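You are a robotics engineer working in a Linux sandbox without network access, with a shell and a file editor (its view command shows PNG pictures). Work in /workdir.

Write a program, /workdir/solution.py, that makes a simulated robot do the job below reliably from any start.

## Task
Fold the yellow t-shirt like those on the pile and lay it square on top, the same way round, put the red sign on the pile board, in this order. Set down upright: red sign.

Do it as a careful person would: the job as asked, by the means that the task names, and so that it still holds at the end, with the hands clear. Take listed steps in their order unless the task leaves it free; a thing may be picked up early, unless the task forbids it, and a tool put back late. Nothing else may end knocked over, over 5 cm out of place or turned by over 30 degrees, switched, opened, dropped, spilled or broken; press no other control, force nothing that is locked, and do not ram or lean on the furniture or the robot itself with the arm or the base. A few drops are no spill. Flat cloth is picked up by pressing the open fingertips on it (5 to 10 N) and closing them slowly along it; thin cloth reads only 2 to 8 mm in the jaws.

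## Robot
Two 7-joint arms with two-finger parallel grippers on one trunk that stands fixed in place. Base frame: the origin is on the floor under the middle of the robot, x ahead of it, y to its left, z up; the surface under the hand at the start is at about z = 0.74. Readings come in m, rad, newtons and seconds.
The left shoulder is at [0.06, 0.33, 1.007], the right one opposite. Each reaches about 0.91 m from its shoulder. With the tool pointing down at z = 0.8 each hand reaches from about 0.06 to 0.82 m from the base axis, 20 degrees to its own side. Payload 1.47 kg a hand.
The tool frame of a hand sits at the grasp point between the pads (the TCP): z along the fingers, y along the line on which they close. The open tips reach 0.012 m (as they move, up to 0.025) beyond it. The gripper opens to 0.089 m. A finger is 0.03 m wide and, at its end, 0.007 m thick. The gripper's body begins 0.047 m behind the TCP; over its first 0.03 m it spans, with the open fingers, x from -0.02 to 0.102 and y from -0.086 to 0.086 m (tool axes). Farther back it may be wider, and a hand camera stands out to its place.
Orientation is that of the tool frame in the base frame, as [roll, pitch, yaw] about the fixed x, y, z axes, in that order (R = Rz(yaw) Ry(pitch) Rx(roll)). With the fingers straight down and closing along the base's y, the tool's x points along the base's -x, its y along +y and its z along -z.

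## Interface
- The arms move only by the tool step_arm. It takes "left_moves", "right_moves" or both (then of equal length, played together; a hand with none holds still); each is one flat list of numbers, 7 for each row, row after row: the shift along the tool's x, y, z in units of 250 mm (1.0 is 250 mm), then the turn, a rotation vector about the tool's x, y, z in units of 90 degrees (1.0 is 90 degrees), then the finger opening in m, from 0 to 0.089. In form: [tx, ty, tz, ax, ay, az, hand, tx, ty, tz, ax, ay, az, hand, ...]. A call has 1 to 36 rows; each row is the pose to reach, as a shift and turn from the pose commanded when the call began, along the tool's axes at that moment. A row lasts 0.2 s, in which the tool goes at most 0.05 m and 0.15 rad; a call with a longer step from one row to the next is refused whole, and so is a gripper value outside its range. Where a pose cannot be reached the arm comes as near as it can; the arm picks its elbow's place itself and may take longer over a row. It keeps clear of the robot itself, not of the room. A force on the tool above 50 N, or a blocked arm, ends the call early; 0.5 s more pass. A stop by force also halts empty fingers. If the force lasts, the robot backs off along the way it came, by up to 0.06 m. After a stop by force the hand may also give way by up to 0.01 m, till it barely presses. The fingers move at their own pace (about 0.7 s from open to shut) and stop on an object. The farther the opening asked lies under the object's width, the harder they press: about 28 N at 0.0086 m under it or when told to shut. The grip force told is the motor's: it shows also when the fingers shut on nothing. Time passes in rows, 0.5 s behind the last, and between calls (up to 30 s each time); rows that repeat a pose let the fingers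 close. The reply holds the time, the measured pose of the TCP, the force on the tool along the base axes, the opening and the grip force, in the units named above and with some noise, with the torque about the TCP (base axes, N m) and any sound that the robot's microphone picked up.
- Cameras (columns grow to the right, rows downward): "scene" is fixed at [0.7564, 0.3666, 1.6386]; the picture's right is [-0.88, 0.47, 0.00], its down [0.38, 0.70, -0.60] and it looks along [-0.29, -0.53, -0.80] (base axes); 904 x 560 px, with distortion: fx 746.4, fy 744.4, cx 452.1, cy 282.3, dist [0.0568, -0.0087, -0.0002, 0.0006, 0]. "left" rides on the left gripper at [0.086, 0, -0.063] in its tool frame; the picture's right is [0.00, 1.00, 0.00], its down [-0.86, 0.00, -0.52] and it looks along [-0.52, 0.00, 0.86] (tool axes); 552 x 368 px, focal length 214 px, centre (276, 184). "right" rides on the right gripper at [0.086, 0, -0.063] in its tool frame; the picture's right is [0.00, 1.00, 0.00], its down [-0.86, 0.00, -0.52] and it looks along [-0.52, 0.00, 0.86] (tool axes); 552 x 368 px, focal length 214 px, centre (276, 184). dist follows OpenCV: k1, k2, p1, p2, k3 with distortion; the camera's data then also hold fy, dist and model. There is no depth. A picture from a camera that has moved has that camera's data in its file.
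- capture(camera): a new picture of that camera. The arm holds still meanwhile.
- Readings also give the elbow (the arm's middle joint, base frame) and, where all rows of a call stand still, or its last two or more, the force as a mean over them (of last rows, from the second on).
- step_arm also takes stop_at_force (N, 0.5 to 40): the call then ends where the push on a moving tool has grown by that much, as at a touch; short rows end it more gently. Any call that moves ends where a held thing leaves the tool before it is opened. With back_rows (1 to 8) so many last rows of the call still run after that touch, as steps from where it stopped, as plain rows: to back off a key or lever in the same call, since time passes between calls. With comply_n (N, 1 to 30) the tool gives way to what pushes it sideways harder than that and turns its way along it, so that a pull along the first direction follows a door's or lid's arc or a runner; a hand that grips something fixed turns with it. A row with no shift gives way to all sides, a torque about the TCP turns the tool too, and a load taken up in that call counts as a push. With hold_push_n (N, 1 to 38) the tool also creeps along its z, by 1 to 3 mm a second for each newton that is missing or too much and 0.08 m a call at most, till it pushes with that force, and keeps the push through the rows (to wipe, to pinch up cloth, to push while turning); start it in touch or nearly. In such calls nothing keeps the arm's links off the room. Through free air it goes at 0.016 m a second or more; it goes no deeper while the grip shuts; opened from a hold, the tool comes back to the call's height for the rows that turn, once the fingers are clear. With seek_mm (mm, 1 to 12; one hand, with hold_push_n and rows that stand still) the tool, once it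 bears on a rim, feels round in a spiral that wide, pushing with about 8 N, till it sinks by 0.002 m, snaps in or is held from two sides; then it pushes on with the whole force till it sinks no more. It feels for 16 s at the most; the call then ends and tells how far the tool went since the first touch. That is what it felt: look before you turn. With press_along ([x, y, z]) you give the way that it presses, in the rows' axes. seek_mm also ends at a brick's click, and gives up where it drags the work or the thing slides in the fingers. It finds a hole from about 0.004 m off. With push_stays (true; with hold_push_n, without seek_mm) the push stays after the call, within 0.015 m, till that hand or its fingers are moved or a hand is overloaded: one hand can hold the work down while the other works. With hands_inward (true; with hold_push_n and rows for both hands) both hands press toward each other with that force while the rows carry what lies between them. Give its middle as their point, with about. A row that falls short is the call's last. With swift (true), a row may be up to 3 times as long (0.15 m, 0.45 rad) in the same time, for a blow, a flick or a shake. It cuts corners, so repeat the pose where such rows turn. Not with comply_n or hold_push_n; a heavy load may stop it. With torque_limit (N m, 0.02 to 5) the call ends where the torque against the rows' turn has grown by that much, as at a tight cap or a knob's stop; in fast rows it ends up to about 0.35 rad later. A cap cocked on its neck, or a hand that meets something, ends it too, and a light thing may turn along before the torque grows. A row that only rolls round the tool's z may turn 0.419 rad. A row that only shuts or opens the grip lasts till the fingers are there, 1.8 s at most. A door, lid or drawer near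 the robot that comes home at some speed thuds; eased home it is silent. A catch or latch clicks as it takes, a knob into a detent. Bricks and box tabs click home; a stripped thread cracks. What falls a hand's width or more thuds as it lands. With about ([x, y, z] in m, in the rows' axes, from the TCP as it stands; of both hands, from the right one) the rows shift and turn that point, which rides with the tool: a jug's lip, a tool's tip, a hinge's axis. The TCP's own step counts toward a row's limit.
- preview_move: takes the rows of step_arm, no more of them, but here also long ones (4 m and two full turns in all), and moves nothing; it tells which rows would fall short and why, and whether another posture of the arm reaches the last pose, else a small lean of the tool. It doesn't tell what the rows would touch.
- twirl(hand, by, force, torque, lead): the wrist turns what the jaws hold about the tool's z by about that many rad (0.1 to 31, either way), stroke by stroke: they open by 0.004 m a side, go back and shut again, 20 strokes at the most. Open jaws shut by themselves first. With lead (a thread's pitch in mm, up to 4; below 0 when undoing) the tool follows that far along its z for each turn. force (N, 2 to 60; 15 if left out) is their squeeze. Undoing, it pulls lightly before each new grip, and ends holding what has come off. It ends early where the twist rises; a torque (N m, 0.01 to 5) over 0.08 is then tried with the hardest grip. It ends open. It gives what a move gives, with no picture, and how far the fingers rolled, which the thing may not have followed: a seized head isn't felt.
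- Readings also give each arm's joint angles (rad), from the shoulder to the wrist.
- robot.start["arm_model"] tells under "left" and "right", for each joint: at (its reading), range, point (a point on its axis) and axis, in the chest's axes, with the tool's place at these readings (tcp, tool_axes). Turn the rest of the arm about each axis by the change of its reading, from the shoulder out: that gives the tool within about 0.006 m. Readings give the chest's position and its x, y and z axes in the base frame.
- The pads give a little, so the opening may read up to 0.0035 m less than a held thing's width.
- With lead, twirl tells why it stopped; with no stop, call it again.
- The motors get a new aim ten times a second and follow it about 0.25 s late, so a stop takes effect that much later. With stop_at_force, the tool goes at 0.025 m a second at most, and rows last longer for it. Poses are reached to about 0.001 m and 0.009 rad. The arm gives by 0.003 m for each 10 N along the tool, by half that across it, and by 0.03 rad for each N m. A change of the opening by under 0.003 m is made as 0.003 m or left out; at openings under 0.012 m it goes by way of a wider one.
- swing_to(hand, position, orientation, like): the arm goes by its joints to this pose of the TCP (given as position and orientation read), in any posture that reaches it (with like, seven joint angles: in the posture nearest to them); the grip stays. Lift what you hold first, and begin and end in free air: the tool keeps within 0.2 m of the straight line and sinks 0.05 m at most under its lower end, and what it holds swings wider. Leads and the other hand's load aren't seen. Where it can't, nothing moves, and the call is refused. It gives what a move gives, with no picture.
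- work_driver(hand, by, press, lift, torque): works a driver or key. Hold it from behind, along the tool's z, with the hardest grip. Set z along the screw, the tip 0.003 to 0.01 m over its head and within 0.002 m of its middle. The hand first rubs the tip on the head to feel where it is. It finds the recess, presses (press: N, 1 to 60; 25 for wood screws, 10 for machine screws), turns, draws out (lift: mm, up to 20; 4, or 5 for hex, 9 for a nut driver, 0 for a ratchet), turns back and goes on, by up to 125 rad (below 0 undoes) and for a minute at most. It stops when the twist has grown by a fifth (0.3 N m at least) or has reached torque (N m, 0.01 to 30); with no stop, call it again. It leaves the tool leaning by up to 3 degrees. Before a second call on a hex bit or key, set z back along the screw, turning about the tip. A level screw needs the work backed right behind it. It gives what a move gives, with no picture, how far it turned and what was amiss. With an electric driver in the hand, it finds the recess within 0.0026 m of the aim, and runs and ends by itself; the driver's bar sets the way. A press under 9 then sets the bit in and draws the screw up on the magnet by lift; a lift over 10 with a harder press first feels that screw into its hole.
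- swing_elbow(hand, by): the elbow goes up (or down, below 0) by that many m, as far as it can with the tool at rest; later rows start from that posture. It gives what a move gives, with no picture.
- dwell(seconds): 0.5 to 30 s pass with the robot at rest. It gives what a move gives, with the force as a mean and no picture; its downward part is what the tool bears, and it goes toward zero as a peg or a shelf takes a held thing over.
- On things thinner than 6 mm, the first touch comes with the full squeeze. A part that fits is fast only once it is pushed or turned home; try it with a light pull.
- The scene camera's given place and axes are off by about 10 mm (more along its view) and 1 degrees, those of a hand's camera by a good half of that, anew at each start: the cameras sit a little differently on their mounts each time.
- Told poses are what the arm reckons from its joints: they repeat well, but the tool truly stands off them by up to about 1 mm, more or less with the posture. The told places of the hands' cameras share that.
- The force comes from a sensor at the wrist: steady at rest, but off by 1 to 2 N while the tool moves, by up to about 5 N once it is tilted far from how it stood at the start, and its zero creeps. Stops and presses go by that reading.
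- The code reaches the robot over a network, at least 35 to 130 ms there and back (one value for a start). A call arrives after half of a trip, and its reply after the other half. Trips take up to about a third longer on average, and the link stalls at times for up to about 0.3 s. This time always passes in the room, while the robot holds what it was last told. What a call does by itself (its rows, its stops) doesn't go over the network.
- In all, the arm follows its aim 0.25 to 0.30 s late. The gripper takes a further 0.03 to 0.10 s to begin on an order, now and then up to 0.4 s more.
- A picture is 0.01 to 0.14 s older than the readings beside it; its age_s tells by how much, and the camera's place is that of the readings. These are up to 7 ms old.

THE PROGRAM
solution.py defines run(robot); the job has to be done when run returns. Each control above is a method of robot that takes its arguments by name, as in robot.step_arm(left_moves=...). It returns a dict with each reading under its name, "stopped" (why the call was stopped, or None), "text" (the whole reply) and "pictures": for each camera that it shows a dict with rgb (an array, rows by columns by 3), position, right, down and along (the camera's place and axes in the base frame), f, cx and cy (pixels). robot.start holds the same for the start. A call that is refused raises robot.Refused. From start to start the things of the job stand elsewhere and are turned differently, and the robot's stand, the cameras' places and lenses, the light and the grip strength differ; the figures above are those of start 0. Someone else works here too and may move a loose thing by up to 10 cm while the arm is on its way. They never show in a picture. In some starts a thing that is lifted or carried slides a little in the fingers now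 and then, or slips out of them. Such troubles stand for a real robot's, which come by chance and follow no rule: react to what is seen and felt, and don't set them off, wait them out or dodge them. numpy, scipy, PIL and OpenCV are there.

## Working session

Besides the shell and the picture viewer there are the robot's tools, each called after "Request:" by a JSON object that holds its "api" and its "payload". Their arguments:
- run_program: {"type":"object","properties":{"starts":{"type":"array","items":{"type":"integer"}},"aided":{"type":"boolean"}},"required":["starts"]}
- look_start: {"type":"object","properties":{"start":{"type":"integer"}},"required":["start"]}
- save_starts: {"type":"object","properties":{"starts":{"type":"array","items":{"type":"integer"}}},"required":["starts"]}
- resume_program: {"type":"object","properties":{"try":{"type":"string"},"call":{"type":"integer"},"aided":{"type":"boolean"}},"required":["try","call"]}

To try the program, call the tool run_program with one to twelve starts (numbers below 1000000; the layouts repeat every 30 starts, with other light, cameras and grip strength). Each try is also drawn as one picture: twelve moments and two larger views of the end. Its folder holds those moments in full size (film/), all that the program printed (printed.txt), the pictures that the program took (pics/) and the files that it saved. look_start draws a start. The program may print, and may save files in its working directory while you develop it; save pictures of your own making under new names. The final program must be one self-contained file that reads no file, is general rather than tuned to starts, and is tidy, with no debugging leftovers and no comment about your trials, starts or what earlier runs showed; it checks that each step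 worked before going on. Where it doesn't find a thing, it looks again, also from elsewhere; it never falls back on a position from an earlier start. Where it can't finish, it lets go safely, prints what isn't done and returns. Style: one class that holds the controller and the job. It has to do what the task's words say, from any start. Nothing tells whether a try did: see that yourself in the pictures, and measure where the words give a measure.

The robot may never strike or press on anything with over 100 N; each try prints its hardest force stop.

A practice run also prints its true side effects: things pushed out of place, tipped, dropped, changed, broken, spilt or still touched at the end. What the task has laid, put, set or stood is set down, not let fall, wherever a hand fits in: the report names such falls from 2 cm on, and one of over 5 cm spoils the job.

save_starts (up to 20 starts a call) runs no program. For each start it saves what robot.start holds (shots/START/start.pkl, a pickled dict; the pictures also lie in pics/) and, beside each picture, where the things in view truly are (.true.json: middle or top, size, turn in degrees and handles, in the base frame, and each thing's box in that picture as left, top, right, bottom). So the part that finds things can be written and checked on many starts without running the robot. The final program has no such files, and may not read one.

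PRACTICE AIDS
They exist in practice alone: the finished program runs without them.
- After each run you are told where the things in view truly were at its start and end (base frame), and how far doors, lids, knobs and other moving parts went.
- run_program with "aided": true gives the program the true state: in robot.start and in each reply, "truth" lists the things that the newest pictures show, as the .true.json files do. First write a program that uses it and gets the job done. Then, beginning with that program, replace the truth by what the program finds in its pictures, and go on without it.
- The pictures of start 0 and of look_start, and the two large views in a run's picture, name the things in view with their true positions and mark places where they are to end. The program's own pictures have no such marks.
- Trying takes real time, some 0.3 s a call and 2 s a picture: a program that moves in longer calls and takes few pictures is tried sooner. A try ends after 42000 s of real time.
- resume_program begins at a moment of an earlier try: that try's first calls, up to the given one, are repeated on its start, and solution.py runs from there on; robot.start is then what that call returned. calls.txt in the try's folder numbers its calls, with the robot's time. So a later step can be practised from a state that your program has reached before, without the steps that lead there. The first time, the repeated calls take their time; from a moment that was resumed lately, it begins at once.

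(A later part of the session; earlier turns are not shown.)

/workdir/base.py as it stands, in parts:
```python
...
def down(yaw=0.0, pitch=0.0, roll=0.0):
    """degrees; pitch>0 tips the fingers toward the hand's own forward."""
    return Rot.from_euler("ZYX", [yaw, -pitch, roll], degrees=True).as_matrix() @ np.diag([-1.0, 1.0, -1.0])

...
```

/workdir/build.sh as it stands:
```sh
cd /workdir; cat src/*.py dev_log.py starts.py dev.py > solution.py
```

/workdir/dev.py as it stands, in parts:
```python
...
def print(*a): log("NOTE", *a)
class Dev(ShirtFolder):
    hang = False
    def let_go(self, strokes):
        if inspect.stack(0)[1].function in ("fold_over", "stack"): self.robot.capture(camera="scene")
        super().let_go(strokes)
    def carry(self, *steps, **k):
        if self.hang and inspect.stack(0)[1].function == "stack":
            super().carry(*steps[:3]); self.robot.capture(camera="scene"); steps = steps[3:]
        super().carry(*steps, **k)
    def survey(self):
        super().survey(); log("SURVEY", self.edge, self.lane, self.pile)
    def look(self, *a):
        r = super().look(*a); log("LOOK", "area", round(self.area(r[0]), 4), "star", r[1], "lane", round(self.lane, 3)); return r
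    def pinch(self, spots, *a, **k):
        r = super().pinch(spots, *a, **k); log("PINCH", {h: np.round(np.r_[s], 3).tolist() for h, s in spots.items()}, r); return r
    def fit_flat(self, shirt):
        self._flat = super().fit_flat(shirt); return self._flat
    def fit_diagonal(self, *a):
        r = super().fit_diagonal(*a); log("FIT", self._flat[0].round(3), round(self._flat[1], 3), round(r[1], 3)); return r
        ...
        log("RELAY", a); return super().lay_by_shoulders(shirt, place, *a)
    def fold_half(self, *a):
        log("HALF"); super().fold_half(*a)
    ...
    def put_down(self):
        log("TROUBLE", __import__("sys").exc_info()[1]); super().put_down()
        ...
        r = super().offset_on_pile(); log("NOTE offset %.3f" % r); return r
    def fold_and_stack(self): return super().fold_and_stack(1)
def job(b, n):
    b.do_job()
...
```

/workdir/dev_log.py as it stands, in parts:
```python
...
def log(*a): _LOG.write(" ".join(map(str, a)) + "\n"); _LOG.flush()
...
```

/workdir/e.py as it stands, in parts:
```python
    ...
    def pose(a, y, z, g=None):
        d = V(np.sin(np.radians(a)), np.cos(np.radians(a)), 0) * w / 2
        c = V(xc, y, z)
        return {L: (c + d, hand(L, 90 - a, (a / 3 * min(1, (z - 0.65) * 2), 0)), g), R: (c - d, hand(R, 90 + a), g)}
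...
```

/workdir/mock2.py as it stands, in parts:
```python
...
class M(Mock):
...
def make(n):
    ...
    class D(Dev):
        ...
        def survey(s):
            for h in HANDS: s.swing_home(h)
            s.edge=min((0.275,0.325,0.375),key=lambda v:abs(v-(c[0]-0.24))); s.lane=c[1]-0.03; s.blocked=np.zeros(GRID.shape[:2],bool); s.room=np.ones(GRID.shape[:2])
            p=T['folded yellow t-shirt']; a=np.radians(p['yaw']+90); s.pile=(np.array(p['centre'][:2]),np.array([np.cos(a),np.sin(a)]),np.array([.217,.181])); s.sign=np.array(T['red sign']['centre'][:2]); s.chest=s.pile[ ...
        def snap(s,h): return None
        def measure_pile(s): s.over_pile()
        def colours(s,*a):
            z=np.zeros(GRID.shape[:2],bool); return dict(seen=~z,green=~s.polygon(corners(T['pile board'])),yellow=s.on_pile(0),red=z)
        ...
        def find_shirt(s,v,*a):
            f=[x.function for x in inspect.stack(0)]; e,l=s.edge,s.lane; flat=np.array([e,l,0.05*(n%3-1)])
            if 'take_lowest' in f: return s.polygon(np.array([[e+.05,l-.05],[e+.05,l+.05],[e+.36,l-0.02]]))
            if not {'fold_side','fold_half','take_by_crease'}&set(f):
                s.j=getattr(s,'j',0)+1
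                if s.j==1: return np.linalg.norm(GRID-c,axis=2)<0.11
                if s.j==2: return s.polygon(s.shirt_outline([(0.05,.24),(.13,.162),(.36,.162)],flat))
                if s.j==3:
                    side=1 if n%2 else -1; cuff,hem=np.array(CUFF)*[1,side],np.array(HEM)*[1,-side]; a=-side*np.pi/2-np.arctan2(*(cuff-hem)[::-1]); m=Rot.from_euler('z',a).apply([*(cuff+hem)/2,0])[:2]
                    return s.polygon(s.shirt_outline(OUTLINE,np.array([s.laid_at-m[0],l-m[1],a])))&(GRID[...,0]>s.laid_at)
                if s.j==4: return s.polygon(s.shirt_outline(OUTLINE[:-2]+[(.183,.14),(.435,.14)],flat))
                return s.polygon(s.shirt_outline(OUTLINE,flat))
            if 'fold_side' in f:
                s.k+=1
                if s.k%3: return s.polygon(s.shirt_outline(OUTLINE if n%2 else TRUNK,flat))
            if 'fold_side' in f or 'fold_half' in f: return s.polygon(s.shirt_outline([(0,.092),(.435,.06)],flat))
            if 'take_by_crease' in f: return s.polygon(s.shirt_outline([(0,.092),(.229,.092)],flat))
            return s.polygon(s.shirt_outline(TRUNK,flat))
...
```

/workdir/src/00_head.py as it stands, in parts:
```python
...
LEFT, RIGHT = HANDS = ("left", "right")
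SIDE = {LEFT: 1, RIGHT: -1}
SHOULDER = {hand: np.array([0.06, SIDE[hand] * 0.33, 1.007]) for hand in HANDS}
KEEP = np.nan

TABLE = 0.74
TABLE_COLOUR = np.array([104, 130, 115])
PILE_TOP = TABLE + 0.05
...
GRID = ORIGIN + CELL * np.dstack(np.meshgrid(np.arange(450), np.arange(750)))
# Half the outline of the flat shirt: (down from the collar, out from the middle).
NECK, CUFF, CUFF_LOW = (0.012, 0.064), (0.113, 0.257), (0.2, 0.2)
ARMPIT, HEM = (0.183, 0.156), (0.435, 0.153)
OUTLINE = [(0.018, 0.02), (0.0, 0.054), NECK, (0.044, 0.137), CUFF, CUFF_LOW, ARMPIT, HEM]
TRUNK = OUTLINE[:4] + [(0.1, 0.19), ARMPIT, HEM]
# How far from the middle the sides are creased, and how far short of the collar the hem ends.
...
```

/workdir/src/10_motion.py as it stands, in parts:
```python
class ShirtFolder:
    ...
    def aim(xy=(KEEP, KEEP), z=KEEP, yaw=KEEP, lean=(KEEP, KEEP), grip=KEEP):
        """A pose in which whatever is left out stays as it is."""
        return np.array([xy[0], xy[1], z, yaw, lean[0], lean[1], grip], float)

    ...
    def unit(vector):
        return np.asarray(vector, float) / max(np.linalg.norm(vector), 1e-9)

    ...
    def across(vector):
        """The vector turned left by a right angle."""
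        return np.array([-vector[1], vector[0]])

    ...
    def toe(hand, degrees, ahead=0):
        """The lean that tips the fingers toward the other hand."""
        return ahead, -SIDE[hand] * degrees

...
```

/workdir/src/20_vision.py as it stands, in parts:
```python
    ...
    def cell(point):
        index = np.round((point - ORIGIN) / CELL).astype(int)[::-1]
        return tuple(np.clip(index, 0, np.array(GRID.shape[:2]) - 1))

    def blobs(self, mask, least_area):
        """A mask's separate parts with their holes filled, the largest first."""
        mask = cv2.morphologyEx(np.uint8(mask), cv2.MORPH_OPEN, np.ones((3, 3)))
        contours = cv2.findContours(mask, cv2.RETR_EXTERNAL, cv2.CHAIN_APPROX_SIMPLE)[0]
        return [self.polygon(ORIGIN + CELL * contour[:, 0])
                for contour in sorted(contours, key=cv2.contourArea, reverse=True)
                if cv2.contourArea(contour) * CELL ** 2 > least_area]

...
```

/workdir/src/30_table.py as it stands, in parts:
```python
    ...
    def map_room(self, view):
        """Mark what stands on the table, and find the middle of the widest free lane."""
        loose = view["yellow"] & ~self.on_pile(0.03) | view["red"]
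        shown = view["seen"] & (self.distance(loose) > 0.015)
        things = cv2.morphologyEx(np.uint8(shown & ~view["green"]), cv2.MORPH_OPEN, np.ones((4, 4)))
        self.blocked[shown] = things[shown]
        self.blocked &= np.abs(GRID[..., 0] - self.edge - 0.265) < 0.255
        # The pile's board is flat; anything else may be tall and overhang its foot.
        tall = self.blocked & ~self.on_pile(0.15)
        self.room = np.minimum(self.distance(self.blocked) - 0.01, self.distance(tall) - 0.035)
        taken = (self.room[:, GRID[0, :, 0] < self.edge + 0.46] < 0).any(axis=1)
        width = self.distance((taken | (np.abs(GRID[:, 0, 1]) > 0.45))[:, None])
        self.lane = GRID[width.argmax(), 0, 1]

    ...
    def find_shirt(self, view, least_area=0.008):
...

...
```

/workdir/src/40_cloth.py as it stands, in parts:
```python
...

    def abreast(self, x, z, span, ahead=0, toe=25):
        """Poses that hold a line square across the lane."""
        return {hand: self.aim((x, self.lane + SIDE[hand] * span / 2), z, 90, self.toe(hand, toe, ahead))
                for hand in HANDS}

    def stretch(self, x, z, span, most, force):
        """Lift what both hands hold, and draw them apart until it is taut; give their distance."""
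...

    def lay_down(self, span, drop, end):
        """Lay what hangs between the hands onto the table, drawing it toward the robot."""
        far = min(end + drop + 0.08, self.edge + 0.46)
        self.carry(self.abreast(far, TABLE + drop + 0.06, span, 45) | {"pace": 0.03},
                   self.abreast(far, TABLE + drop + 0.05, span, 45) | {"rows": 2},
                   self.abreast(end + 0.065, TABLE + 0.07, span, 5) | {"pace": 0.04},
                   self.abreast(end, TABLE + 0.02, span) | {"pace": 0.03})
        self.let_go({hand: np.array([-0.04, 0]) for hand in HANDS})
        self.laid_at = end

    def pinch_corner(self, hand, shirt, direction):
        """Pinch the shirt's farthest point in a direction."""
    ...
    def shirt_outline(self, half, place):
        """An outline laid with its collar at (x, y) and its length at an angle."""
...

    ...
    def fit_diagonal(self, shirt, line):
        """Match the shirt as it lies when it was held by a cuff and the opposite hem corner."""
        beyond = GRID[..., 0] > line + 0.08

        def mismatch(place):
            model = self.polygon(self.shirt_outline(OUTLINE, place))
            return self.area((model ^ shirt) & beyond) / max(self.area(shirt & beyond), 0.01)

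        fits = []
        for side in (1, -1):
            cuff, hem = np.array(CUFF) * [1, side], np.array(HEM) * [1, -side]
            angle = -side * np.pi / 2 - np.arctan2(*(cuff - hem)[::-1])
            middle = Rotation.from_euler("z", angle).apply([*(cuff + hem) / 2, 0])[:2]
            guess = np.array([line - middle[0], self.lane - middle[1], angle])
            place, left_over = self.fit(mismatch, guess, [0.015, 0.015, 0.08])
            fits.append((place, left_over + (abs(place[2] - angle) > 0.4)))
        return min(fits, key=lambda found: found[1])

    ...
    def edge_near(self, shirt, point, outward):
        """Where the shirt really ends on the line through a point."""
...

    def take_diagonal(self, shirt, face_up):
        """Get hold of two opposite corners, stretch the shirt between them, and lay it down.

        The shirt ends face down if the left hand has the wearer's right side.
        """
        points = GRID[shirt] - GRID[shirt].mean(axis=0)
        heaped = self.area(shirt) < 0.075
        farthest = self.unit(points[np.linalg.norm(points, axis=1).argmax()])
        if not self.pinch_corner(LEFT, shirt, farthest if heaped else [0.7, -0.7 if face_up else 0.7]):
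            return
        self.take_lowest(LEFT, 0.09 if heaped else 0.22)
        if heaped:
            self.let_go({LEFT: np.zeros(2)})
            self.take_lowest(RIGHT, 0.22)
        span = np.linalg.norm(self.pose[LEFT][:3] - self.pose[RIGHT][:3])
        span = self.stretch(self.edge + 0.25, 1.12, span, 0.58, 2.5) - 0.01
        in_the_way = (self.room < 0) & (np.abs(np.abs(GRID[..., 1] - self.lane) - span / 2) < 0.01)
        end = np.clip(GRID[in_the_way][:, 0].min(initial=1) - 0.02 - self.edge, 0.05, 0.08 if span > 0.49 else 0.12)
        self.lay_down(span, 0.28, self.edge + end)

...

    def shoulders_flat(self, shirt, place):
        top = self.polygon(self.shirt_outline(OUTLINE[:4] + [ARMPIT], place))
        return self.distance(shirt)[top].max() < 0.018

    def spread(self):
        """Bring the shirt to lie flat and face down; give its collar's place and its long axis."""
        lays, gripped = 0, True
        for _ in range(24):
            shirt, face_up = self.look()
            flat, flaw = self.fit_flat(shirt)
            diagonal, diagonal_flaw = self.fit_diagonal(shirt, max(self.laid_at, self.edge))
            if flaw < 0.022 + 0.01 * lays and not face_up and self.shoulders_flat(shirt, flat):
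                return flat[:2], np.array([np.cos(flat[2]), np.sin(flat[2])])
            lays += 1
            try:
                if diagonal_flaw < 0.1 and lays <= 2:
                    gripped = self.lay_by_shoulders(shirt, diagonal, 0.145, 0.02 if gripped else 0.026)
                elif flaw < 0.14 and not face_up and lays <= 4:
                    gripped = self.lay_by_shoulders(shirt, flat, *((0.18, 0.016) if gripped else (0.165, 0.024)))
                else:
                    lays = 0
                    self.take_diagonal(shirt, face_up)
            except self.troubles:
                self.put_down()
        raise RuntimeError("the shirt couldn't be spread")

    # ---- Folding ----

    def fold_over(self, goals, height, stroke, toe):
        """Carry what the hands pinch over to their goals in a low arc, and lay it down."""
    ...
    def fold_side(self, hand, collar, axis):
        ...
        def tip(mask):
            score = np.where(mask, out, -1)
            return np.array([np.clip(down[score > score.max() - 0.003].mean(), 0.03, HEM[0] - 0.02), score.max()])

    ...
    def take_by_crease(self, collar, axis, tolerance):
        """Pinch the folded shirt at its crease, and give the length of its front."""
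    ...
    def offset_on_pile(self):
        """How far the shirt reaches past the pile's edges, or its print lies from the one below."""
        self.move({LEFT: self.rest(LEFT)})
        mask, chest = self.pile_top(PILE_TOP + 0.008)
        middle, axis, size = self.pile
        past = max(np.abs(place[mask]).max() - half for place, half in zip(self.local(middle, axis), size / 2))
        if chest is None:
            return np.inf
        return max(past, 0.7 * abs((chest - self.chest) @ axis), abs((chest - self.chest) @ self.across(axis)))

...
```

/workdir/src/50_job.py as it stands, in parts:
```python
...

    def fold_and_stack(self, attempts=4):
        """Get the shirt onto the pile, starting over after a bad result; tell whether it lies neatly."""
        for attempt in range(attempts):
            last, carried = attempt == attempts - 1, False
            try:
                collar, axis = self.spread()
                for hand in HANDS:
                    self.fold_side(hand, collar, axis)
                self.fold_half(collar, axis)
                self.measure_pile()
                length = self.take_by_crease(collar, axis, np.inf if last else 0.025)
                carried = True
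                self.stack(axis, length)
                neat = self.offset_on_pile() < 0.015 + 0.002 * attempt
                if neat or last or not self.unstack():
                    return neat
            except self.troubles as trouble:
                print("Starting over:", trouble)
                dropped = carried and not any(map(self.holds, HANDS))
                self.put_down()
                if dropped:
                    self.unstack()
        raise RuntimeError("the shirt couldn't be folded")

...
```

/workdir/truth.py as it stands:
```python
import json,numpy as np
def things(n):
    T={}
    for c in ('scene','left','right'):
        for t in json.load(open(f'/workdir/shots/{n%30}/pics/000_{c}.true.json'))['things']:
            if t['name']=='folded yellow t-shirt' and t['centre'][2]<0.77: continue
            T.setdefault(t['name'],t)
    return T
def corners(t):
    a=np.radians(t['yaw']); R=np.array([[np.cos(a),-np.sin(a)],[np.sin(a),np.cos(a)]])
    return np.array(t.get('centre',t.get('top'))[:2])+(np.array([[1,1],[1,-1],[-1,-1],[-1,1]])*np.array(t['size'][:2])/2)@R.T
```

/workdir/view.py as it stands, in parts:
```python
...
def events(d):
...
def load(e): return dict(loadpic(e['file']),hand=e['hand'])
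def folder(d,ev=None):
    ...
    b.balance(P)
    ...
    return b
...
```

View /workdir/v/a.png

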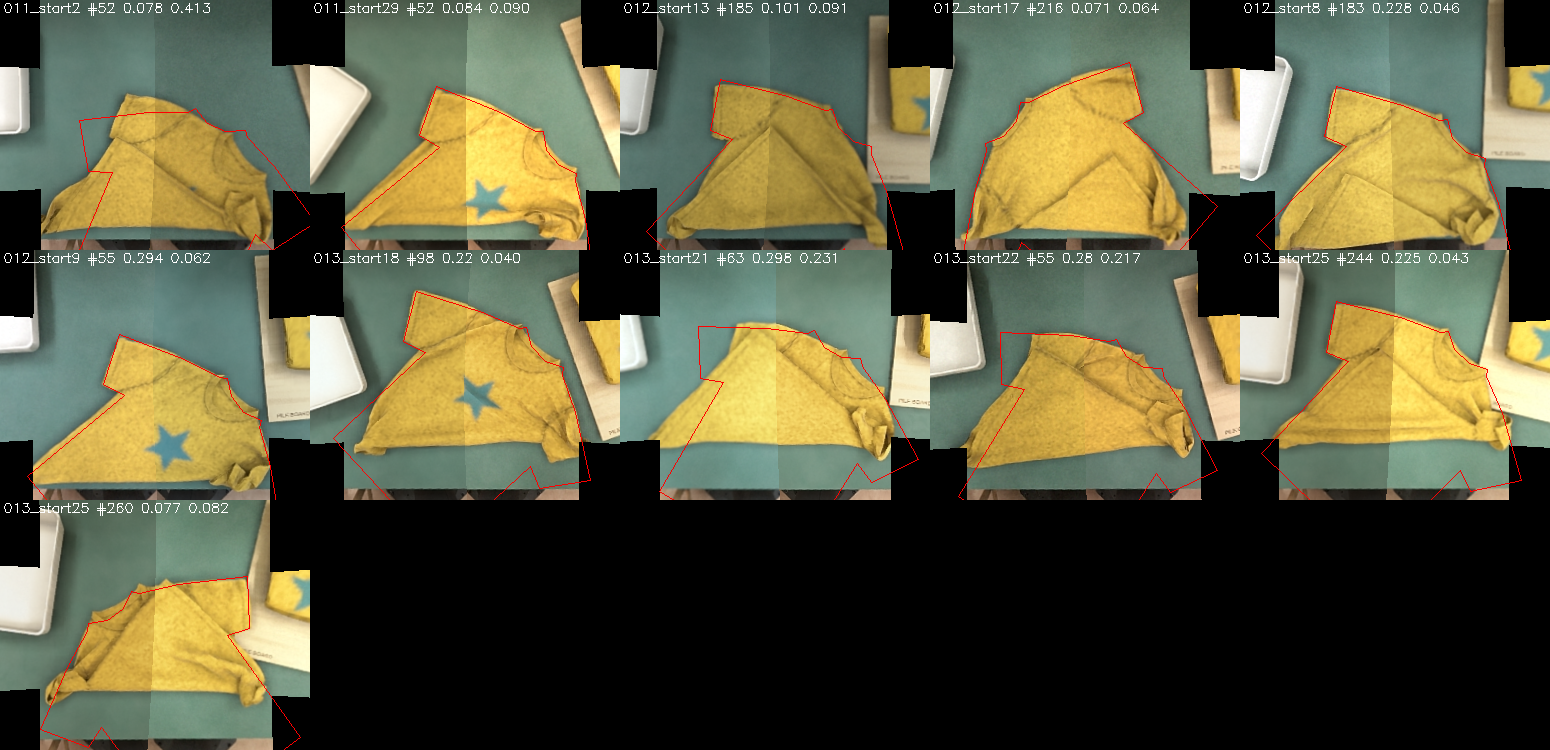

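```bash
cd /workdir && rm -rf /tmp/src_013 && cp -r src /tmp/src_013 && cat > b.py <<'E'
import re
def sub(f,a,b):
    s=open(f).read(); assert s.count(a)==1,(f,a,s.count(a)); open(f,'w').write(s.replace(a,b))
sub('src/30_table.py','''        self.blocked &= np.abs(GRID[..., 0] - self.edge - 0.265) < 0.255
''','''        on_table = self.blocked & (np.abs(GRID[..., 0] - self.edge - 0.265) < 0.255)
        self.blocked = sum(self.blobs(on_table, 0.004), np.zeros_like(on_table))
''')
C='src/40_cloth.py'
sub(C,'''    def abreast(self, x, z, span, ahead=0, toe=25):
        """Poses that hold a line square across the lane."""
        return {hand: self.aim((x, self.lane + SIDE[hand] * span / 2), z, 90, self.toe(hand, toe, ahead))
                for hand in HANDS}
''','''    def abreast(self, x, z, span, ahead, aside=0):
        """Poses that hold a line square across the lane."""
        return {hand: self.aim((x, self.lane + aside + SIDE[hand] * span / 2), z, 90, self.toe(hand, 25, ahead))
                for hand in HANDS}
''')
sub(C,'''    def lay_down(self, span, drop, end):''','''    def lay_down(self, span, drop, end, aside=0):''')
sub(C,'''        self.carry(self.abreast(far, TABLE + drop + 0.06, span, 45) | {"pace": 0.03},
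                   self.abreast(far, TABLE + drop + 0.05, span, 45) | {"rows": 2},
                   self.abreast(end + 0.065, TABLE + 0.07, span, 5) | {"pace": 0.04},
                   self.abreast(end, TABLE + 0.02, span) | {"pace": 0.03})
''','''        self.carry(self.abreast(far, TABLE + drop + 0.06, span, 45, aside) | {"pace": 0.03},
                   self.abreast(far, TABLE + drop + 0.05, span, 45, aside) | {"rows": 2},
                   self.abreast(end + 0.065, TABLE + 0.07, span, 5, aside) | {"pace": 0.04},
                   self.abreast(end, TABLE + 0.02, span, 0, aside) | {"pace": 0.03})
''')
sub(C,'''        fits = []
        for side in (1, -1):
''','''        fits = []
        for side, ahead in itertools.product((1, -1), (-0.03, 0, 0.03)):
''')
sub(C,'''            guess = np.array([line - middle[0], self.lane - middle[1], angle])
''','''            guess = np.array([line + ahead - middle[0], GRID[shirt][:, 1].mean() - middle[1], angle])
''')
s=open(C).read()
a=s.index('        span = np.linalg.norm(self.pose[LEFT][:3] - self.pose[RIGHT][:3])')
b=s.index('    def shoulders_flat')
s=s[:a]+'''        self.lay_diagonal()

    def lay_diagonal(self, aside=0):
        """Stretch the shirt between the corners that the hands hold, and lay it down."""
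        span = np.linalg.norm(self.pose[LEFT][:3] - self.pose[RIGHT][:3])
        span = self.stretch(self.edge + 0.25, 1.12, span, 0.58, 2.5) - 0.01
        at_hands = np.abs(np.abs(GRID[..., 1] - self.lane - aside) - span / 2) < 0.01
        free = GRID[at_hands & (self.room < 0)][:, 0].min(initial=1) - 0.02 - self.edge
        self.lay_down(span, 0.28, self.edge + np.clip(free, 0.05, 0.08 if span > 0.49 else 0.12), aside)

    @staticmethod
    def top_edge(out):
        """How far below the collar the top edge runs, so far out from the middle."""
        return np.interp(out, (SEAM[1], CUFF[1]), (SEAM[0], CUFF[0]))

    def shoulder_spots(self, shirt, place, out, depth):
        """For each hand a point on the top edge, so far out and so deep in the cloth, and the way out."""
        top = np.array([self.top_edge(out), out])
        points = self.shirt_outline([top, top + self.across(self.unit(np.subtract(SEAM, NECK)))], place)
        ends = [(points[0], points[1] - points[0]), (points[3], points[2] - points[3])]
        return {hand: (self.edge_near(shirt, point, outward) - depth * outward, outward)
                for hand, (point, outward) in zip(HANDS, sorted(ends, key=lambda end: -end[0][1]))}

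    def shift_diagonal(self, shirt, place):
        """If a shoulder lies too near to something, lay the shirt again farther aside; tell whether it did."""
        tips = [tip for tip, _ in self.shoulder_spots(shirt, place, 0.145, -0.017).values()]
        if all(map(self.has_room, tips)):
            return False
        away = np.sign(self.lane - min(tips, key=lambda tip: self.room[self.cell(tip)])[1])
        for shift in away * np.arange(0.03, 0.125, 0.01):
            if all(self.room[self.cell(tip + [0, shift])] > 0.02 for tip in tips):
                break
        if not all(self.pinch_corner(hand, shirt, [-0.4, SIDE[hand]]) for hand in HANDS):
            raise RuntimeError("a corner of the shirt couldn't be pinched")
        middle = (self.pose[LEFT][1] + self.pose[RIGHT][1]) / 2
        self.lay_diagonal(np.clip(middle + shift - self.lane, -0.12, 0.12))
        return True

    def lay_by_shoulders(self, shirt, place, out, depth):
        """Take the shirt by its top edge and lay it flat, collar near; tell whether the pinch held."""
        if not self.pinch(self.shoulder_spots(shirt, place, out, depth), depth + 0.015, facing=100):
            return False
        span = np.linalg.norm(self.pose[LEFT][:2] - self.pose[RIGHT][:2])
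        span = self.stretch(self.edge + 0.3, 1.2, span, span + 0.03, 2.5)
        self.lay_down(span, HEM[0] - self.top_edge(out), self.edge + self.top_edge(out) + depth)
        return True

'''+s[b:]
a=s.index('    def spread(self):'); b=s.index('    # ---- Folding ----')
s=s[:a]+'''    def spread(self):
        """Bring the shirt to lie flat and face down; give its collar's place and its long axis."""
        lays, gripped = 0, True
        while self.reading["time_s"] < LAST_SPREAD:
            shirt, face_up = self.look()
            flat, flaw = self.fit_flat(shirt)
            diagonal, diagonal_flaw = self.fit_diagonal(shirt, max(self.laid_at, self.edge))
            if flaw < 0.022 + 0.01 * lays and not face_up and self.shoulders_flat(shirt, flat):
                return flat[:2], np.array([np.cos(flat[2]), np.sin(flat[2])])
            lays += 1
            try:
                if diagonal_flaw < 0.1 and lays <= 3:
                    if not self.shift_diagonal(shirt, diagonal):
                        gripped = self.lay_by_shoulders(shirt, diagonal, 0.145, 0.02 if gripped else 0.026)
                        lays = 1 if gripped else lays
                elif flaw < 0.14 and not face_up and lays <= 4:
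                    gripped = self.lay_by_shoulders(shirt, flat, *((0.18, 0.016) if gripped else (0.165, 0.024)))
                else:
                    lays = 0
                    self.take_diagonal(shirt, face_up)
            except self.troubles:
                self.put_down()
        raise RuntimeError("the shirt couldn't be spread")

'''+s[b:]
s=s.replace("max(past, 0.7 * abs(","max(past, 0.6 * abs(")
open(C,'w').write(s)
H='src/00_head.py'
sub(H,'''NECK, CUFF, CUFF_LOW = (0.012, 0.064), (0.113, 0.257), (0.2, 0.2)
ARMPIT, HEM = (0.183, 0.156), (0.435, 0.153)
OUTLINE = [(0.018, 0.02), (0.0, 0.054), NECK, (0.044, 0.137), CUFF, CUFF_LOW, ARMPIT, HEM]
''','''NECK, SEAM, CUFF, CUFF_LOW = (0.012, 0.064), (0.044, 0.137), (0.113, 0.257), (0.2, 0.2)
ARMPIT, HEM = (0.183, 0.156), (0.435, 0.153)
OUTLINE = [(0.018, 0.02), (0.0, 0.054), NECK, SEAM, CUFF, CUFF_LOW, ARMPIT, HEM]
''')
sub(H,'''KEEP = np.nan
''','''KEEP = np.nan
# After so many seconds a passable fold is kept, and the shirt is no longer spread anew.
LAST_REFOLD, LAST_SPREAD = 1300, 1800
''')
J='src/50_job.py'
sub(J,'''    def fold_and_stack(self, attempts=4):''','''    def fold_and_stack(self, attempts=5):''')
sub(J,'''            last, carried = attempt == attempts - 1, False
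''','''            carried = False
''')
sub(J,'''                length = self.take_by_crease(collar, axis, np.inf if last else 0.025)
''','''                last = attempt == attempts - 1 or self.reading["time_s"] > LAST_REFOLD
                length = self.take_by_crease(collar, axis, np.inf if last else 0.028)
''')
sub(J,'''< 0.015 + 0.002 * attempt''','''< 0.016 + 0.002 * attempt''')
sub('dev.py','''    def fold_half(self''','''    def shift_diagonal(self, *a):
        r = super().shift_diagonal(*a)
        if r: log("NOTE shifted")
        return r
    def lay_diagonal(self, aside=0):
        if aside: log("NOTE aside %.3f" % aside)
        super().lay_diagonal(aside)
    def fold_half(self''')
E
python b.py && sh build.sh && cat off.py | head -30 && cat > a.py <<'E'
from view import *
import time
from multiprocessing import Pool
def one(d):
    ev=events(d); b=folder(d,ev); out=[]
    P=[load(e) for e in ev if e['kind']=='pic'][:10]
    b.map_room(b.colours(P,TABLE)); lanes=[b.lane]
    for i,e in enumerate(ev):
        if e['kind']=='FIT':
            fl=float(e['line'].split()[-1])
            Q=[x for x in ev[:i] if x['kind']=='pic'][-2:]
            view=b.colours([load(q) for q in Q],TABLE+0.004); shirt=b.find_shirt(view); b.map_room(view); lanes.append(b.lane)
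            line=max(GRID[shirt][:,0].min()+0.015,b.edge+0.05); t=time.time()
            place,f2=b.fit_diagonal(shirt,min(line,b.edge+0.12)); t=time.time()-t
            s=''
            if f2<0.1:
                b.pinch_corner=lambda h,m,dr: (b.pose[h].__setitem__(slice(0,2),GRID[m&(b.room>0.02)][(GRID[m&(b.room>0.02)]@dr).argmax()]),True)[1]
                b.lay_diagonal=lambda a: out.append('aside %.3f'%a)
                try: b.shift_diagonal(shirt,place)
                except RuntimeError as x: out.append(str(x)[:20])
            if min(fl,f2)<0.12: out.append(f"#{Q[0]['n']} {fl}->{f2:.3f};")
    return d[5:]+' lanes %.3f %.3f t=%.1f '%(min(lanes),max(lanes),t)+' '.join(out)
if __name__=='__main__':
    with Pool(2) as p:
        for r in p.imap(one,sorted(glob.glob('runs/013_start*'))): print(r)
E
timeout 560 python a.py
```

```text
import pickle,glob,json,runpy,numpy as np,cv2,time
from tools import loadpic,tile
from truth import things,corners
ns={}
exec(''.join(open(f).read() for f in sorted(glob.glob('/workdir/src/*.py'))),ns)
globals().update({k:v for k,v in ns.items() if not k.startswith('__')})
class R0:
    Refused=ValueError
    start=pickle.load(open('/workdir/shots/0/start.pkl','rb'))
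def pics(d):
    return [dict(loadpic(f),hand=f.split('_')[-1][:-4],n=int(f.split('/')[-1][:3])) for f in sorted(glob.glob(d+'/pics/*.png')) if '/000_' not in f and 'scene' not in f]
def disp(im,xr=(0.1,1.0),yr=(-0.8,0.7),k=1):
    a=[int(round((v-o)/CELL)) for v,o in zip(xr+yr,(ORIGIN[0],)*2+(ORIGIN[1],)*2)]
    im=im[a[2]:a[3],a[0]:a[1]].swapaxes(0,1)[::-1,::-1]
    if im.dtype==bool: im=np.uint8(im)*255
    im=np.dstack([im]*3) if im.ndim==2 else im[:,:,::-1]
    return cv2.resize(np.ascontiguousarray(im),None,fx=k,fy=k,interpolation=cv2.INTER_AREA if k<1 else cv2.INTER_CUBIC)
013_start15 lanes 0.080 0.086 t=0.1 #55 0.059->0.048;
013_start16 lanes 0.058 0.058 t=0.1 #123 0.042->0.034;
013_start18 lanes 0.012 0.020 t=0.1 #98 0.22->0.040; aside 0.027 #148 0.039->0.039; aside 0.028 #155 0.042->0.038; aside 0.028 #160 0.039->0.038; #194 0.05->0.050;
013_start20 lanes 0.030 0.038 t=0.1 #55 0.389->0.078; #134 0.038->0.040; the shirt's edge isn #160 0.106->0.089; #185 0.11->0.106; #296 0.061->0.068; #354 0.069->0.079; #412 0.064->0.076;
013_start21 lanes 0.040 0.042 t=0.1 #103 0.057->0.042;
013_start22 lanes 0.080 0.084 t=0.1 aside 0.051 #104 0.029->0.027; aside 0.050 #109 0.031->0.026; aside 0.050 #114 0.034->0.028; aside 0.050 #148 0.036->0.034; aside 0.050 #155 0.037->0.034; aside 0.049 #160 0.036->0.034; aside 0.040 #194 0.039->0.031; aside 0.040 #199 0.036->0.031; aside 0.038 #204 0.038->0.030; aside 0.053 #238 0.042->0.039; aside 0.053 #243 0.042->0.041; aside 0.051 #248 0.048->0.039; aside 0.024 #282 0.035->0.029; aside 0.033 #287 0.033->0.028; aside 0.032 #292 0.035->0.029; #308 0.029->0.027;
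013_start23 lanes 0.062 0.070 t=0.1 #98 0.03->0.026;
013_start25 lanes 0.022 0.026 t=0.1 the shirt's edge isn #69 0.056->0.093; the shirt's edge isn #74 0.056->0.093; the shirt's edge isn #79 0.056->0.093; aside -0.065 #97 0.028->0.033; aside -0.066 #102 0.028->0.033; aside -0.066 #107 0.028->0.033; aside 0.106 #141 0.039->0.033; aside 0.104 #146 0.055->0.034; aside 0.107 #151 0.038->0.034; #167 0.138->0.105; #192 0.049->0.044; aside 0.120 #244 0.225->0.040; #260 0.077->0.079; aside 0.099 #288 0.033->0.048; aside 0.098 #293 0.033->0.049; aside 0.098 #298 0.034->0.049; aside 0.105 #332 0.04->0.041;
013_start26 lanes 0.048 0.052 t=0.2 #69 0.052->0.071;
013_start27 lanes 0.066 0.074 t=0.1 #75 0.099->0.108; #80 0.098->0.107; #85 0.094->0.108; aside -0.024 #110 0.037->0.034; aside -0.024 #117 0.036->0.034; aside -0.025 #122 0.037->0.032; aside -0.025 #154 0.051->0.042;
013_start28 lanes 0.058 0.058 t=0.1 #90 0.051->0.040; #116 0.029->0.025;
013_start9 lanes 0.012 0.016 t=0.1 #55 0.061->0.049;
```

```bash
cd /workdir && sed -i 's/tip + \[0, shift\])\] > 0.02 for/tip + [0, shift])] > 0.015 for/' src/40_cloth.py && sh build.sh && cat fin.py && python fin.py 013 9 15 16 18 21 23 26 27 28; ls runs/013_start23/film
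```

```text
"""per start: lengthwise fold, package, and the pile at the end"""
from view import *
ims=[]; run=sys.argv[1]
for n in sys.argv[2:]:
    d=f'runs/{run}_start{n}'; ev=events(d); b=folder(d,ev)
    H=after(ev,'HALF')
    if not H: continue
    P=H[-1][0]; y=P[-1]['truth'][1][1] if P[-1]['truth'] else b.lane
    im=disp(merged(b,[load(p) for p in P],TABLE+0.008),(b.edge-.02,b.edge+.48),(y-.14,y+.14),1.25); cv2.putText(im,n,(3,12),0,0.45,(255,255,255),1); ims.append(im)
    i=[i for i,e in enumerate(ev) if e['line' if 'line' in e else 'kind'].startswith('NOTE package')]
    if not i: ims+=[im[:9]*0]*2; continue
    P=[x for x in ev[:i[-1]] if x['kind']=='pic'][-2:]
    ims.append(disp(merged(b,[load(p) for p in P],TABLE+0.015),(b.edge-.04,b.edge+.28),(y-.15,y+.15),1.95))
    i=[i for i,e in enumerate(ev) if e.get('line','').startswith('NOTE offset')]
    if not i: ims+=[im[:9]*0]; continue
    e=[x for x in ev[:i[-1]] if x['kind']=='pic'][-1]; c=b.pile[0]; im=disp(b.top_view(load(e),0.80)[0],(c[0]-.16,c[0]+.16),(c[1]-.15,c[1]+.15),1.95)
    q=[c+s*b.pile[1]*b.pile[2][0]/2+t*b.across(b.pile[1])*b.pile[2][1]/2 for s,t in ((1,1),(1,-1),(-1,-1),(-1,1))]
    cv2.polylines(im,[np.int32([[(c[1]+.15-y)/CELL*1.95,(c[0]+.16-x)/CELL*1.95] for x,y in q])],True,(0,0,255),1); ims.append(im)
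rows=[]
h=max(i.shape[0] for i in ims); W=[max(i.shape[1] for i in ims[k::3]) for k in range(3)]
ims=[cv2.copyMakeBorder(i,0,h-i.shape[0],0,W[k%3]-i.shape[1],0) for k,i in enumerate(ims)]
cv2.imwrite('v/a.png',tile([np.hstack(ims[k:k+3]) for k in range(0,len(ims),3)],2))
00_0s.png
01_28s.png
02_49s.png
03_75s.png
04_107s.png
05_142s.png
06_200s.png
07_255s.png
08_312s.png
09_350s.png
10_405s.png
11_472s.png
```

View /workdir/v/a.png

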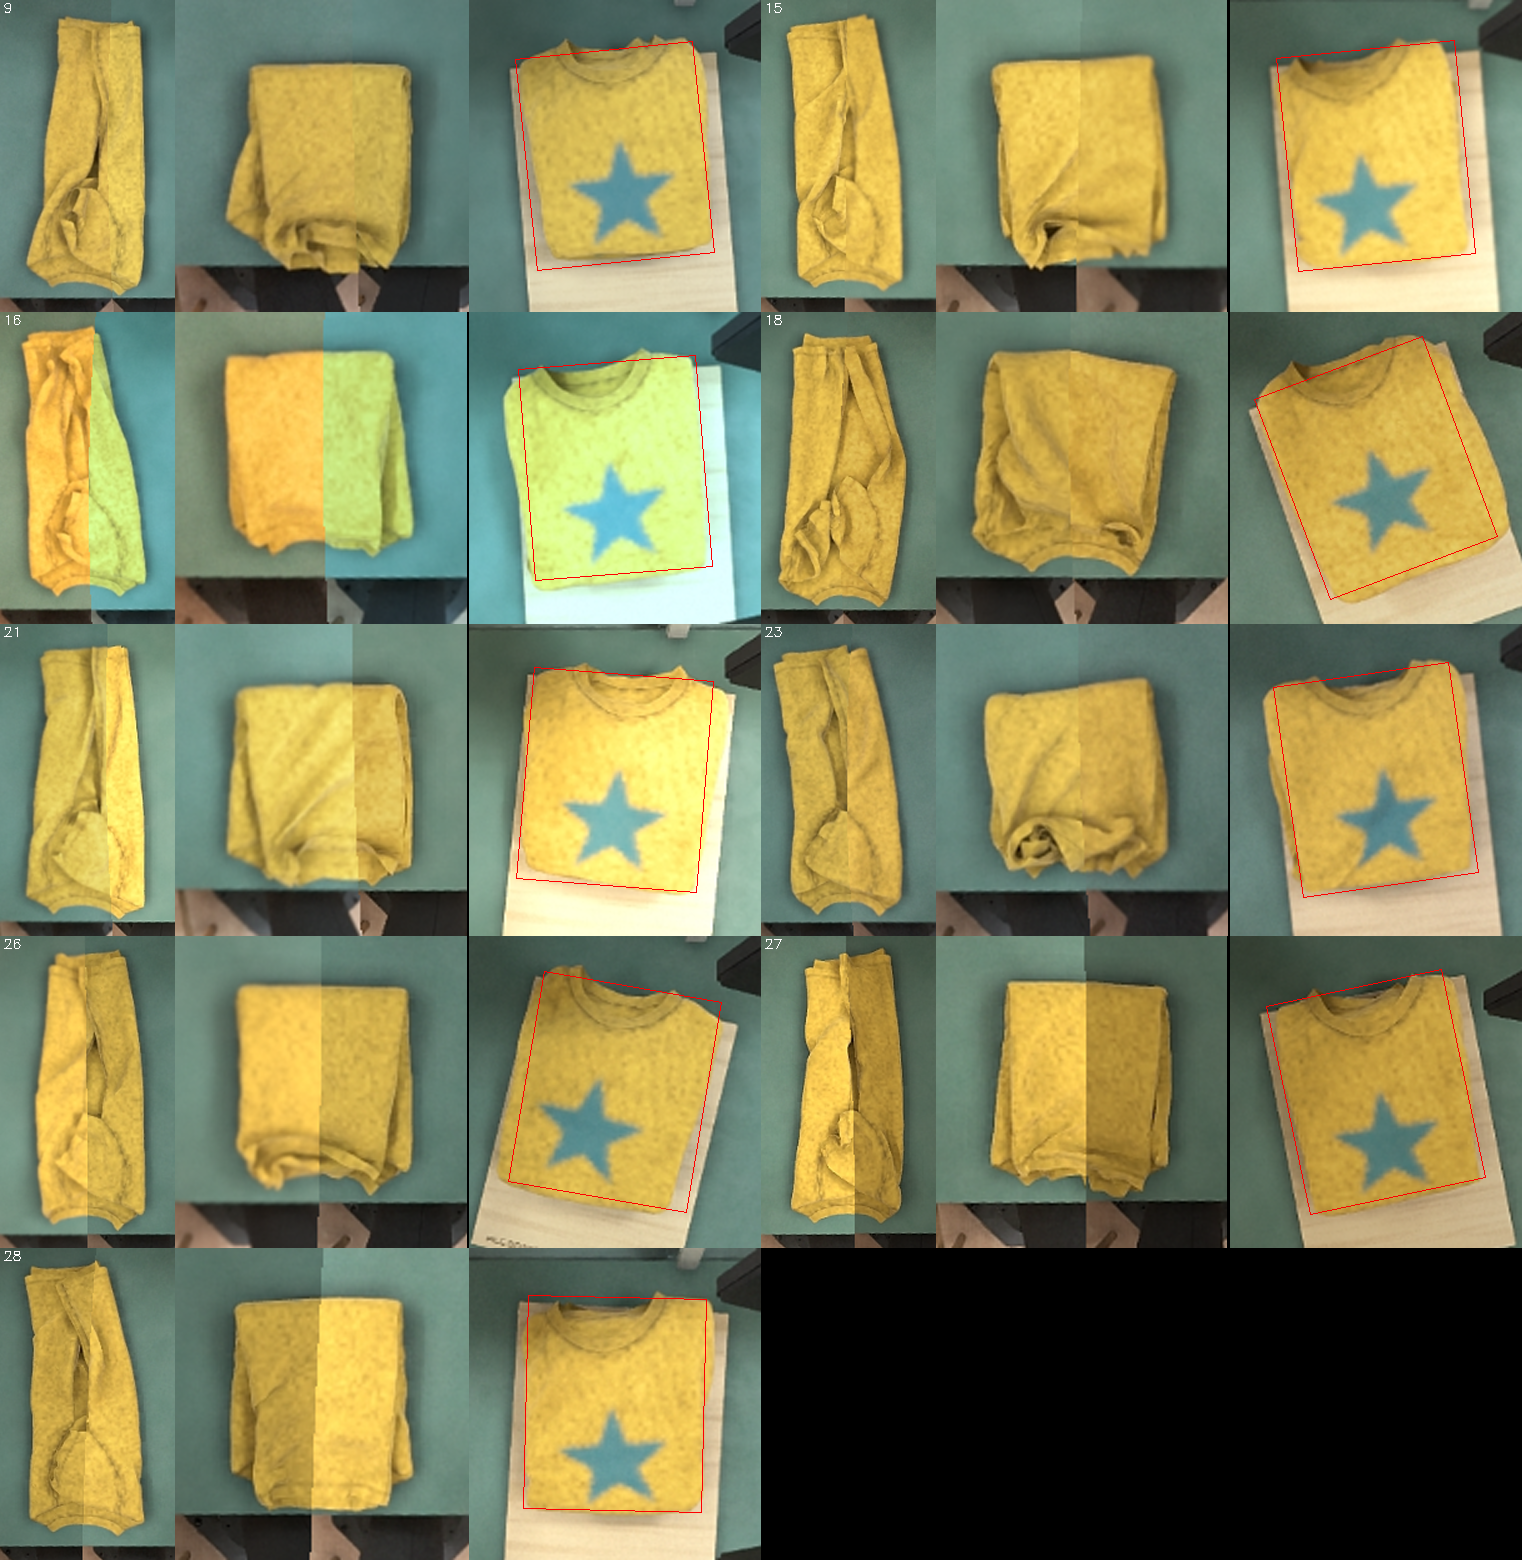

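View /workdir/runs/013_start23/film.png

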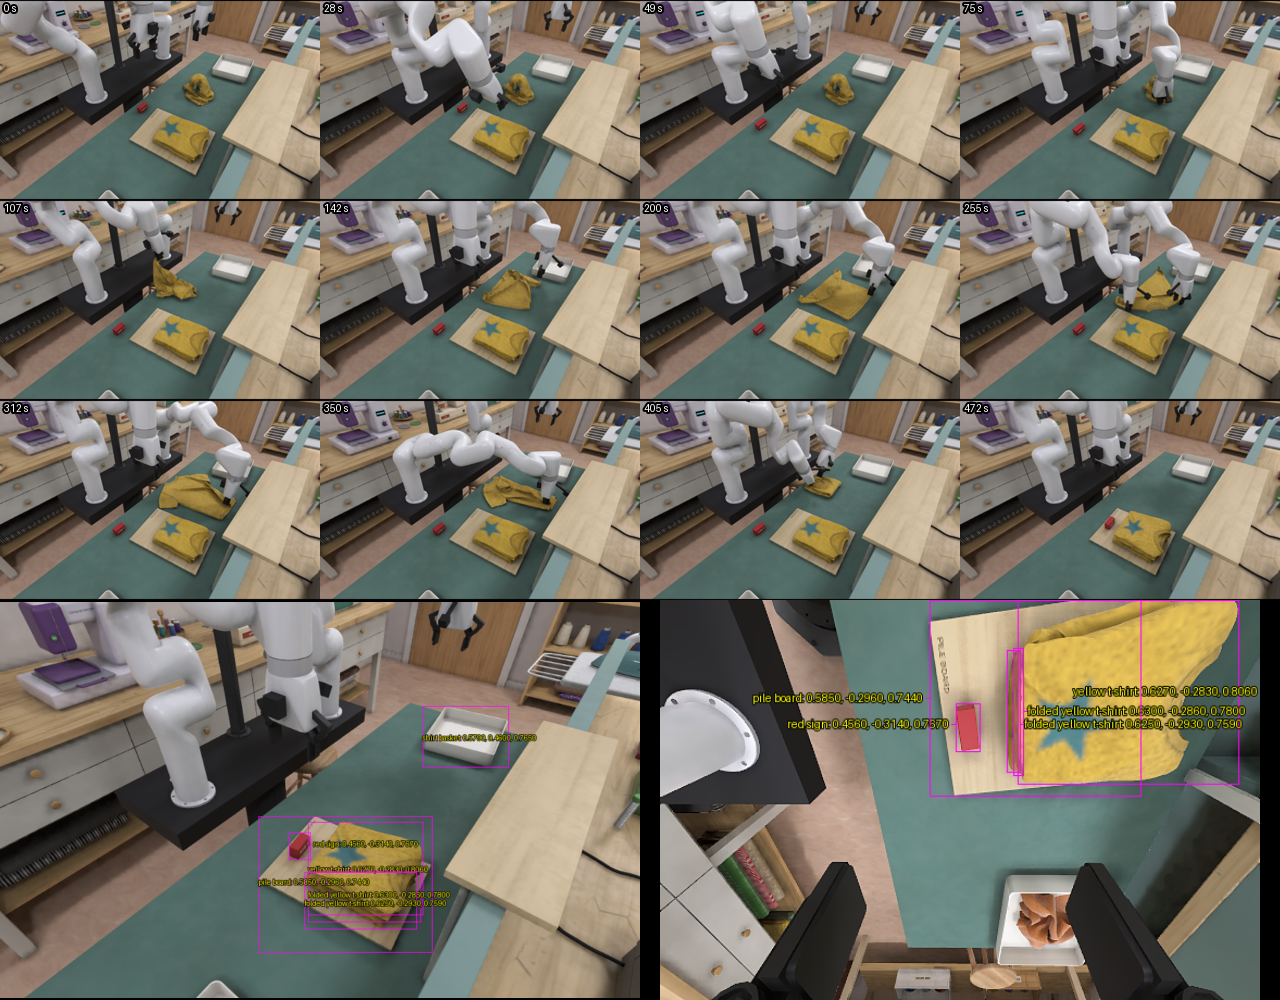

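```bash
cd /workdir && python - <<'E'
s=open('dev.py').read()
a=s.index('    hang = False'); b=s.index('    def survey(self):')
s=s[:a]+s[b:]
s=s.replace("    def fold_and_stack(self): return super().fold_and_stack(1)\n","")
open('dev.py','w').write(s)
E
sh build.sh && timeout 500 python mock2.py 22 25 3 7 18 | tail -8; python - <<'E'
from truth import things,corners
import numpy as np,glob
for n in range(30):
    T=things(n); b=corners(T['pile board']); 
    e=T['red sign']['centre'][0]
    k=corners(T['shirt basket']) if 'shirt basket' in T else None
    runs=sorted({d.split('/')[1][:3] for d in glob.glob(f'runs/01[1-3]_start{n}')})
    print(n,'sign x %.2f'%e,'board ymax %.3f xmin %.3f'%(b[:,1].max(),b[:,0].min()), '' if k is None else 'basket ymin %.3f xmin %.3f gap %.3f'%(k[:,1].min(),k[:,0].min(),k[:,1].min()-b[:,1].max()),runs)
E
```

```text
22 248 0.009 pinch/pinch/fold_half 0.638 let_go/fold_over/fold_side 
25 255 0.009 pinch/pinch/fold_half 0.637 let_go/fold_over/fold_side 
3 256 0.009 pinch/pinch/fold_half 0.637 pinch/pinch/lay_by_shoulders 
7 255 0.009 pinch/pinch/fold_half 0.638 pinch/pinch/fold_side 
18 248 0.009 pinch/pinch/fold_half 0.637 pinch/pinch/lay_by_shoulders 
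set()
0 sign x 0.40 board ymax -0.168 xmin 0.456 basket ymin 0.198 xmin 0.436 gap 0.366 ['011']
1 sign x 0.35 board ymax -0.154 xmin 0.425  ['011']
2 sign x 0.35 board ymax -0.155 xmin 0.397  ['011']
3 sign x 0.40 board ymax -0.131 xmin 0.481  ['011']
4 sign x 0.34 board ymax -0.166 xmin 0.411  ['012']
5 sign x 0.35 board ymax -0.199 xmin 0.389  ['012']
6 sign x 0.35 board ymax -0.145 xmin 0.421 basket ymin 0.281 xmin 0.401 gap 0.426 ['012']
7 sign x 0.40 board ymax -0.063 xmin 0.452  ['011']
8 sign x 0.45 board ymax -0.108 xmin 0.540 basket ymin 0.268 xmin 0.512 gap 0.377 ['011', '012']
9 sign x 0.35 board ymax -0.188 xmin 0.423 basket ymin 0.240 xmin 0.550 gap 0.428 ['012', '013']
10 sign x 0.40 board ymax -0.080 xmin 0.471  ['012']
11 sign x 0.34 board ymax -0.166 xmin 0.398 basket ymin 0.299 xmin 0.455 gap 0.465 ['011']
12 sign x 0.45 board ymax -0.075 xmin 0.497  ['011']
13 sign x 0.35 board ymax -0.190 xmin 0.398  ['012']
14 sign x 0.35 board ymax -0.155 xmin 0.415  ['011']
15 sign x 0.35 board ymax -0.150 xmin 0.431  ['012', '013']
16 sign x 0.35 board ymax -0.160 xmin 0.416  ['012', '013']
17 sign x 0.40 board ymax -0.192 xmin 0.468  ['012']
18 sign x 0.35 board ymax -0.155 xmin 0.385 basket ymin 0.203 xmin 0.400 gap 0.358 ['012', '013']
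19 sign x 0.35 board ymax -0.130 xmin 0.404 basket ymin 0.245 xmin 0.473 gap 0.375 ['011']
20 sign x 0.40 board ymax -0.181 xmin 0.434  ['012', '013']
21 sign x 0.35 board ymax -0.187 xmin 0.432  ['013']
22 sign x 0.35 board ymax -0.095 xmin 0.386  ['013']
23 sign x 0.35 board ymax -0.154 xmin 0.408  ['013']
24 sign x 0.35 board ymax -0.086 xmin 0.411  ['011']
25 sign x 0.35 board ymax -0.129 xmin 0.402  ['013']
26 sign x 0.35 board ymax -0.142 xmin 0.413  ['013']
27 sign x 0.35 board ymax -0.148 xmin 0.395  ['013']
28 sign x 0.35 board ymax -0.182 xmin 0.447  ['013']
29 sign x 0.35 board ymax -0.132 xmin 0.410  ['011']
```

```bash
cd /workdir && sed -e 's/s.room=np.ones(GRID.shape\[:2\])/s.room=s.distance((np.abs(GRID[...,1]-s.lane)>0.18)\&(GRID[...,0]>s.edge+0.11))-0.01/' -e 's/if s.j==3:/if s.j in (3,4):/' -e 's/l-m\[1\],a/l-m[1]+(s.j==4)*getattr(s,"sh",0),a/' -e 's/if s.j==4: return s.polygon(s.shirt_outline(OUTLINE\[:-2\]/if s.j==5: return s.polygon(s.shirt_outline(OUTLINE[:-2]/' -e 's/        def snap(s,h): return None/        def snap(s,h): return None\n        def lay_diagonal(s,a=0): s.sh=a; super().lay_diagonal(a)/' mock2.py > mock3.py && for n in 22 25 8 7; do timeout 200 python mock3.py $n | tail -2; grep -E "NOTE (aside|shifted)" /tmp/log.txt; done
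```

```text
22 275 0.009 pinch/pinch/fold_half 0.638 let_go/fold_over/fold_side 
set()
NOTE aside -0.080
NOTE shifted
25 300 0.067 carry/stretch/lay_by_shoulders 0.637 let_go/fold_over/fold_side 
{"NOTE Stopped: the shirt couldn't be folded\n", 'NOTE Starting over: there is no room for the fingers\n', "NOTE Not done: the shirt isn't folded neatly on the pile; the sign isn't on the board\n", 'TROUBLE there is no room for the fingers\n'}
NOTE aside 0.080
NOTE shifted
8 281 0.009 pinch/pinch/fold_half 0.638 let_go/fold_over/fold_side 
set()
NOTE aside -0.080
NOTE shifted
7 302 0.067 carry/stretch/lay_by_shoulders 0.633 pinch/pinch/pinch_corner 
{'NOTE Starting over: there is no room for the fingers\n', 'TROUBLE there is no room for the fingers\n', "NOTE Not done: the shirt isn't folded neatly on the pile; the sign isn't on the board\n", "NOTE Stopped: the shirt couldn't be folded\n"}
NOTE aside 0.080
NOTE shifted
```

```bash
cd /workdir && python - <<'E'
C='src/40_cloth.py'; s=open(C).read()
a='''            score = np.where(mask, out, -1)
'''
assert s.count(a)==1
s=s.replace(a,'''            score = np.where(mask & (self.room > 0.008), out, -1)
''')
open(C,'w').write(s)
E
sh build.sh; for n in 25 7; do timeout 200 python mock3.py $n | tail -2; done; timeout 200 python mock2.py 5 12 | tail -3
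```

```text
25 279 0.009 pinch/pinch/fold_half 0.637 let_go/fold_over/fold_side 
set()
7 280 0.009 pinch/pinch/fold_half 0.637 let_go/fold_over/fold_side 
set()
5 253 0.009 pinch/pinch/fold_half 0.637 carry/stack/fold_and_stack 
12 252 0.009 pinch/pinch/fold_half 0.638 pinch/pinch/fold_side 
set()
```

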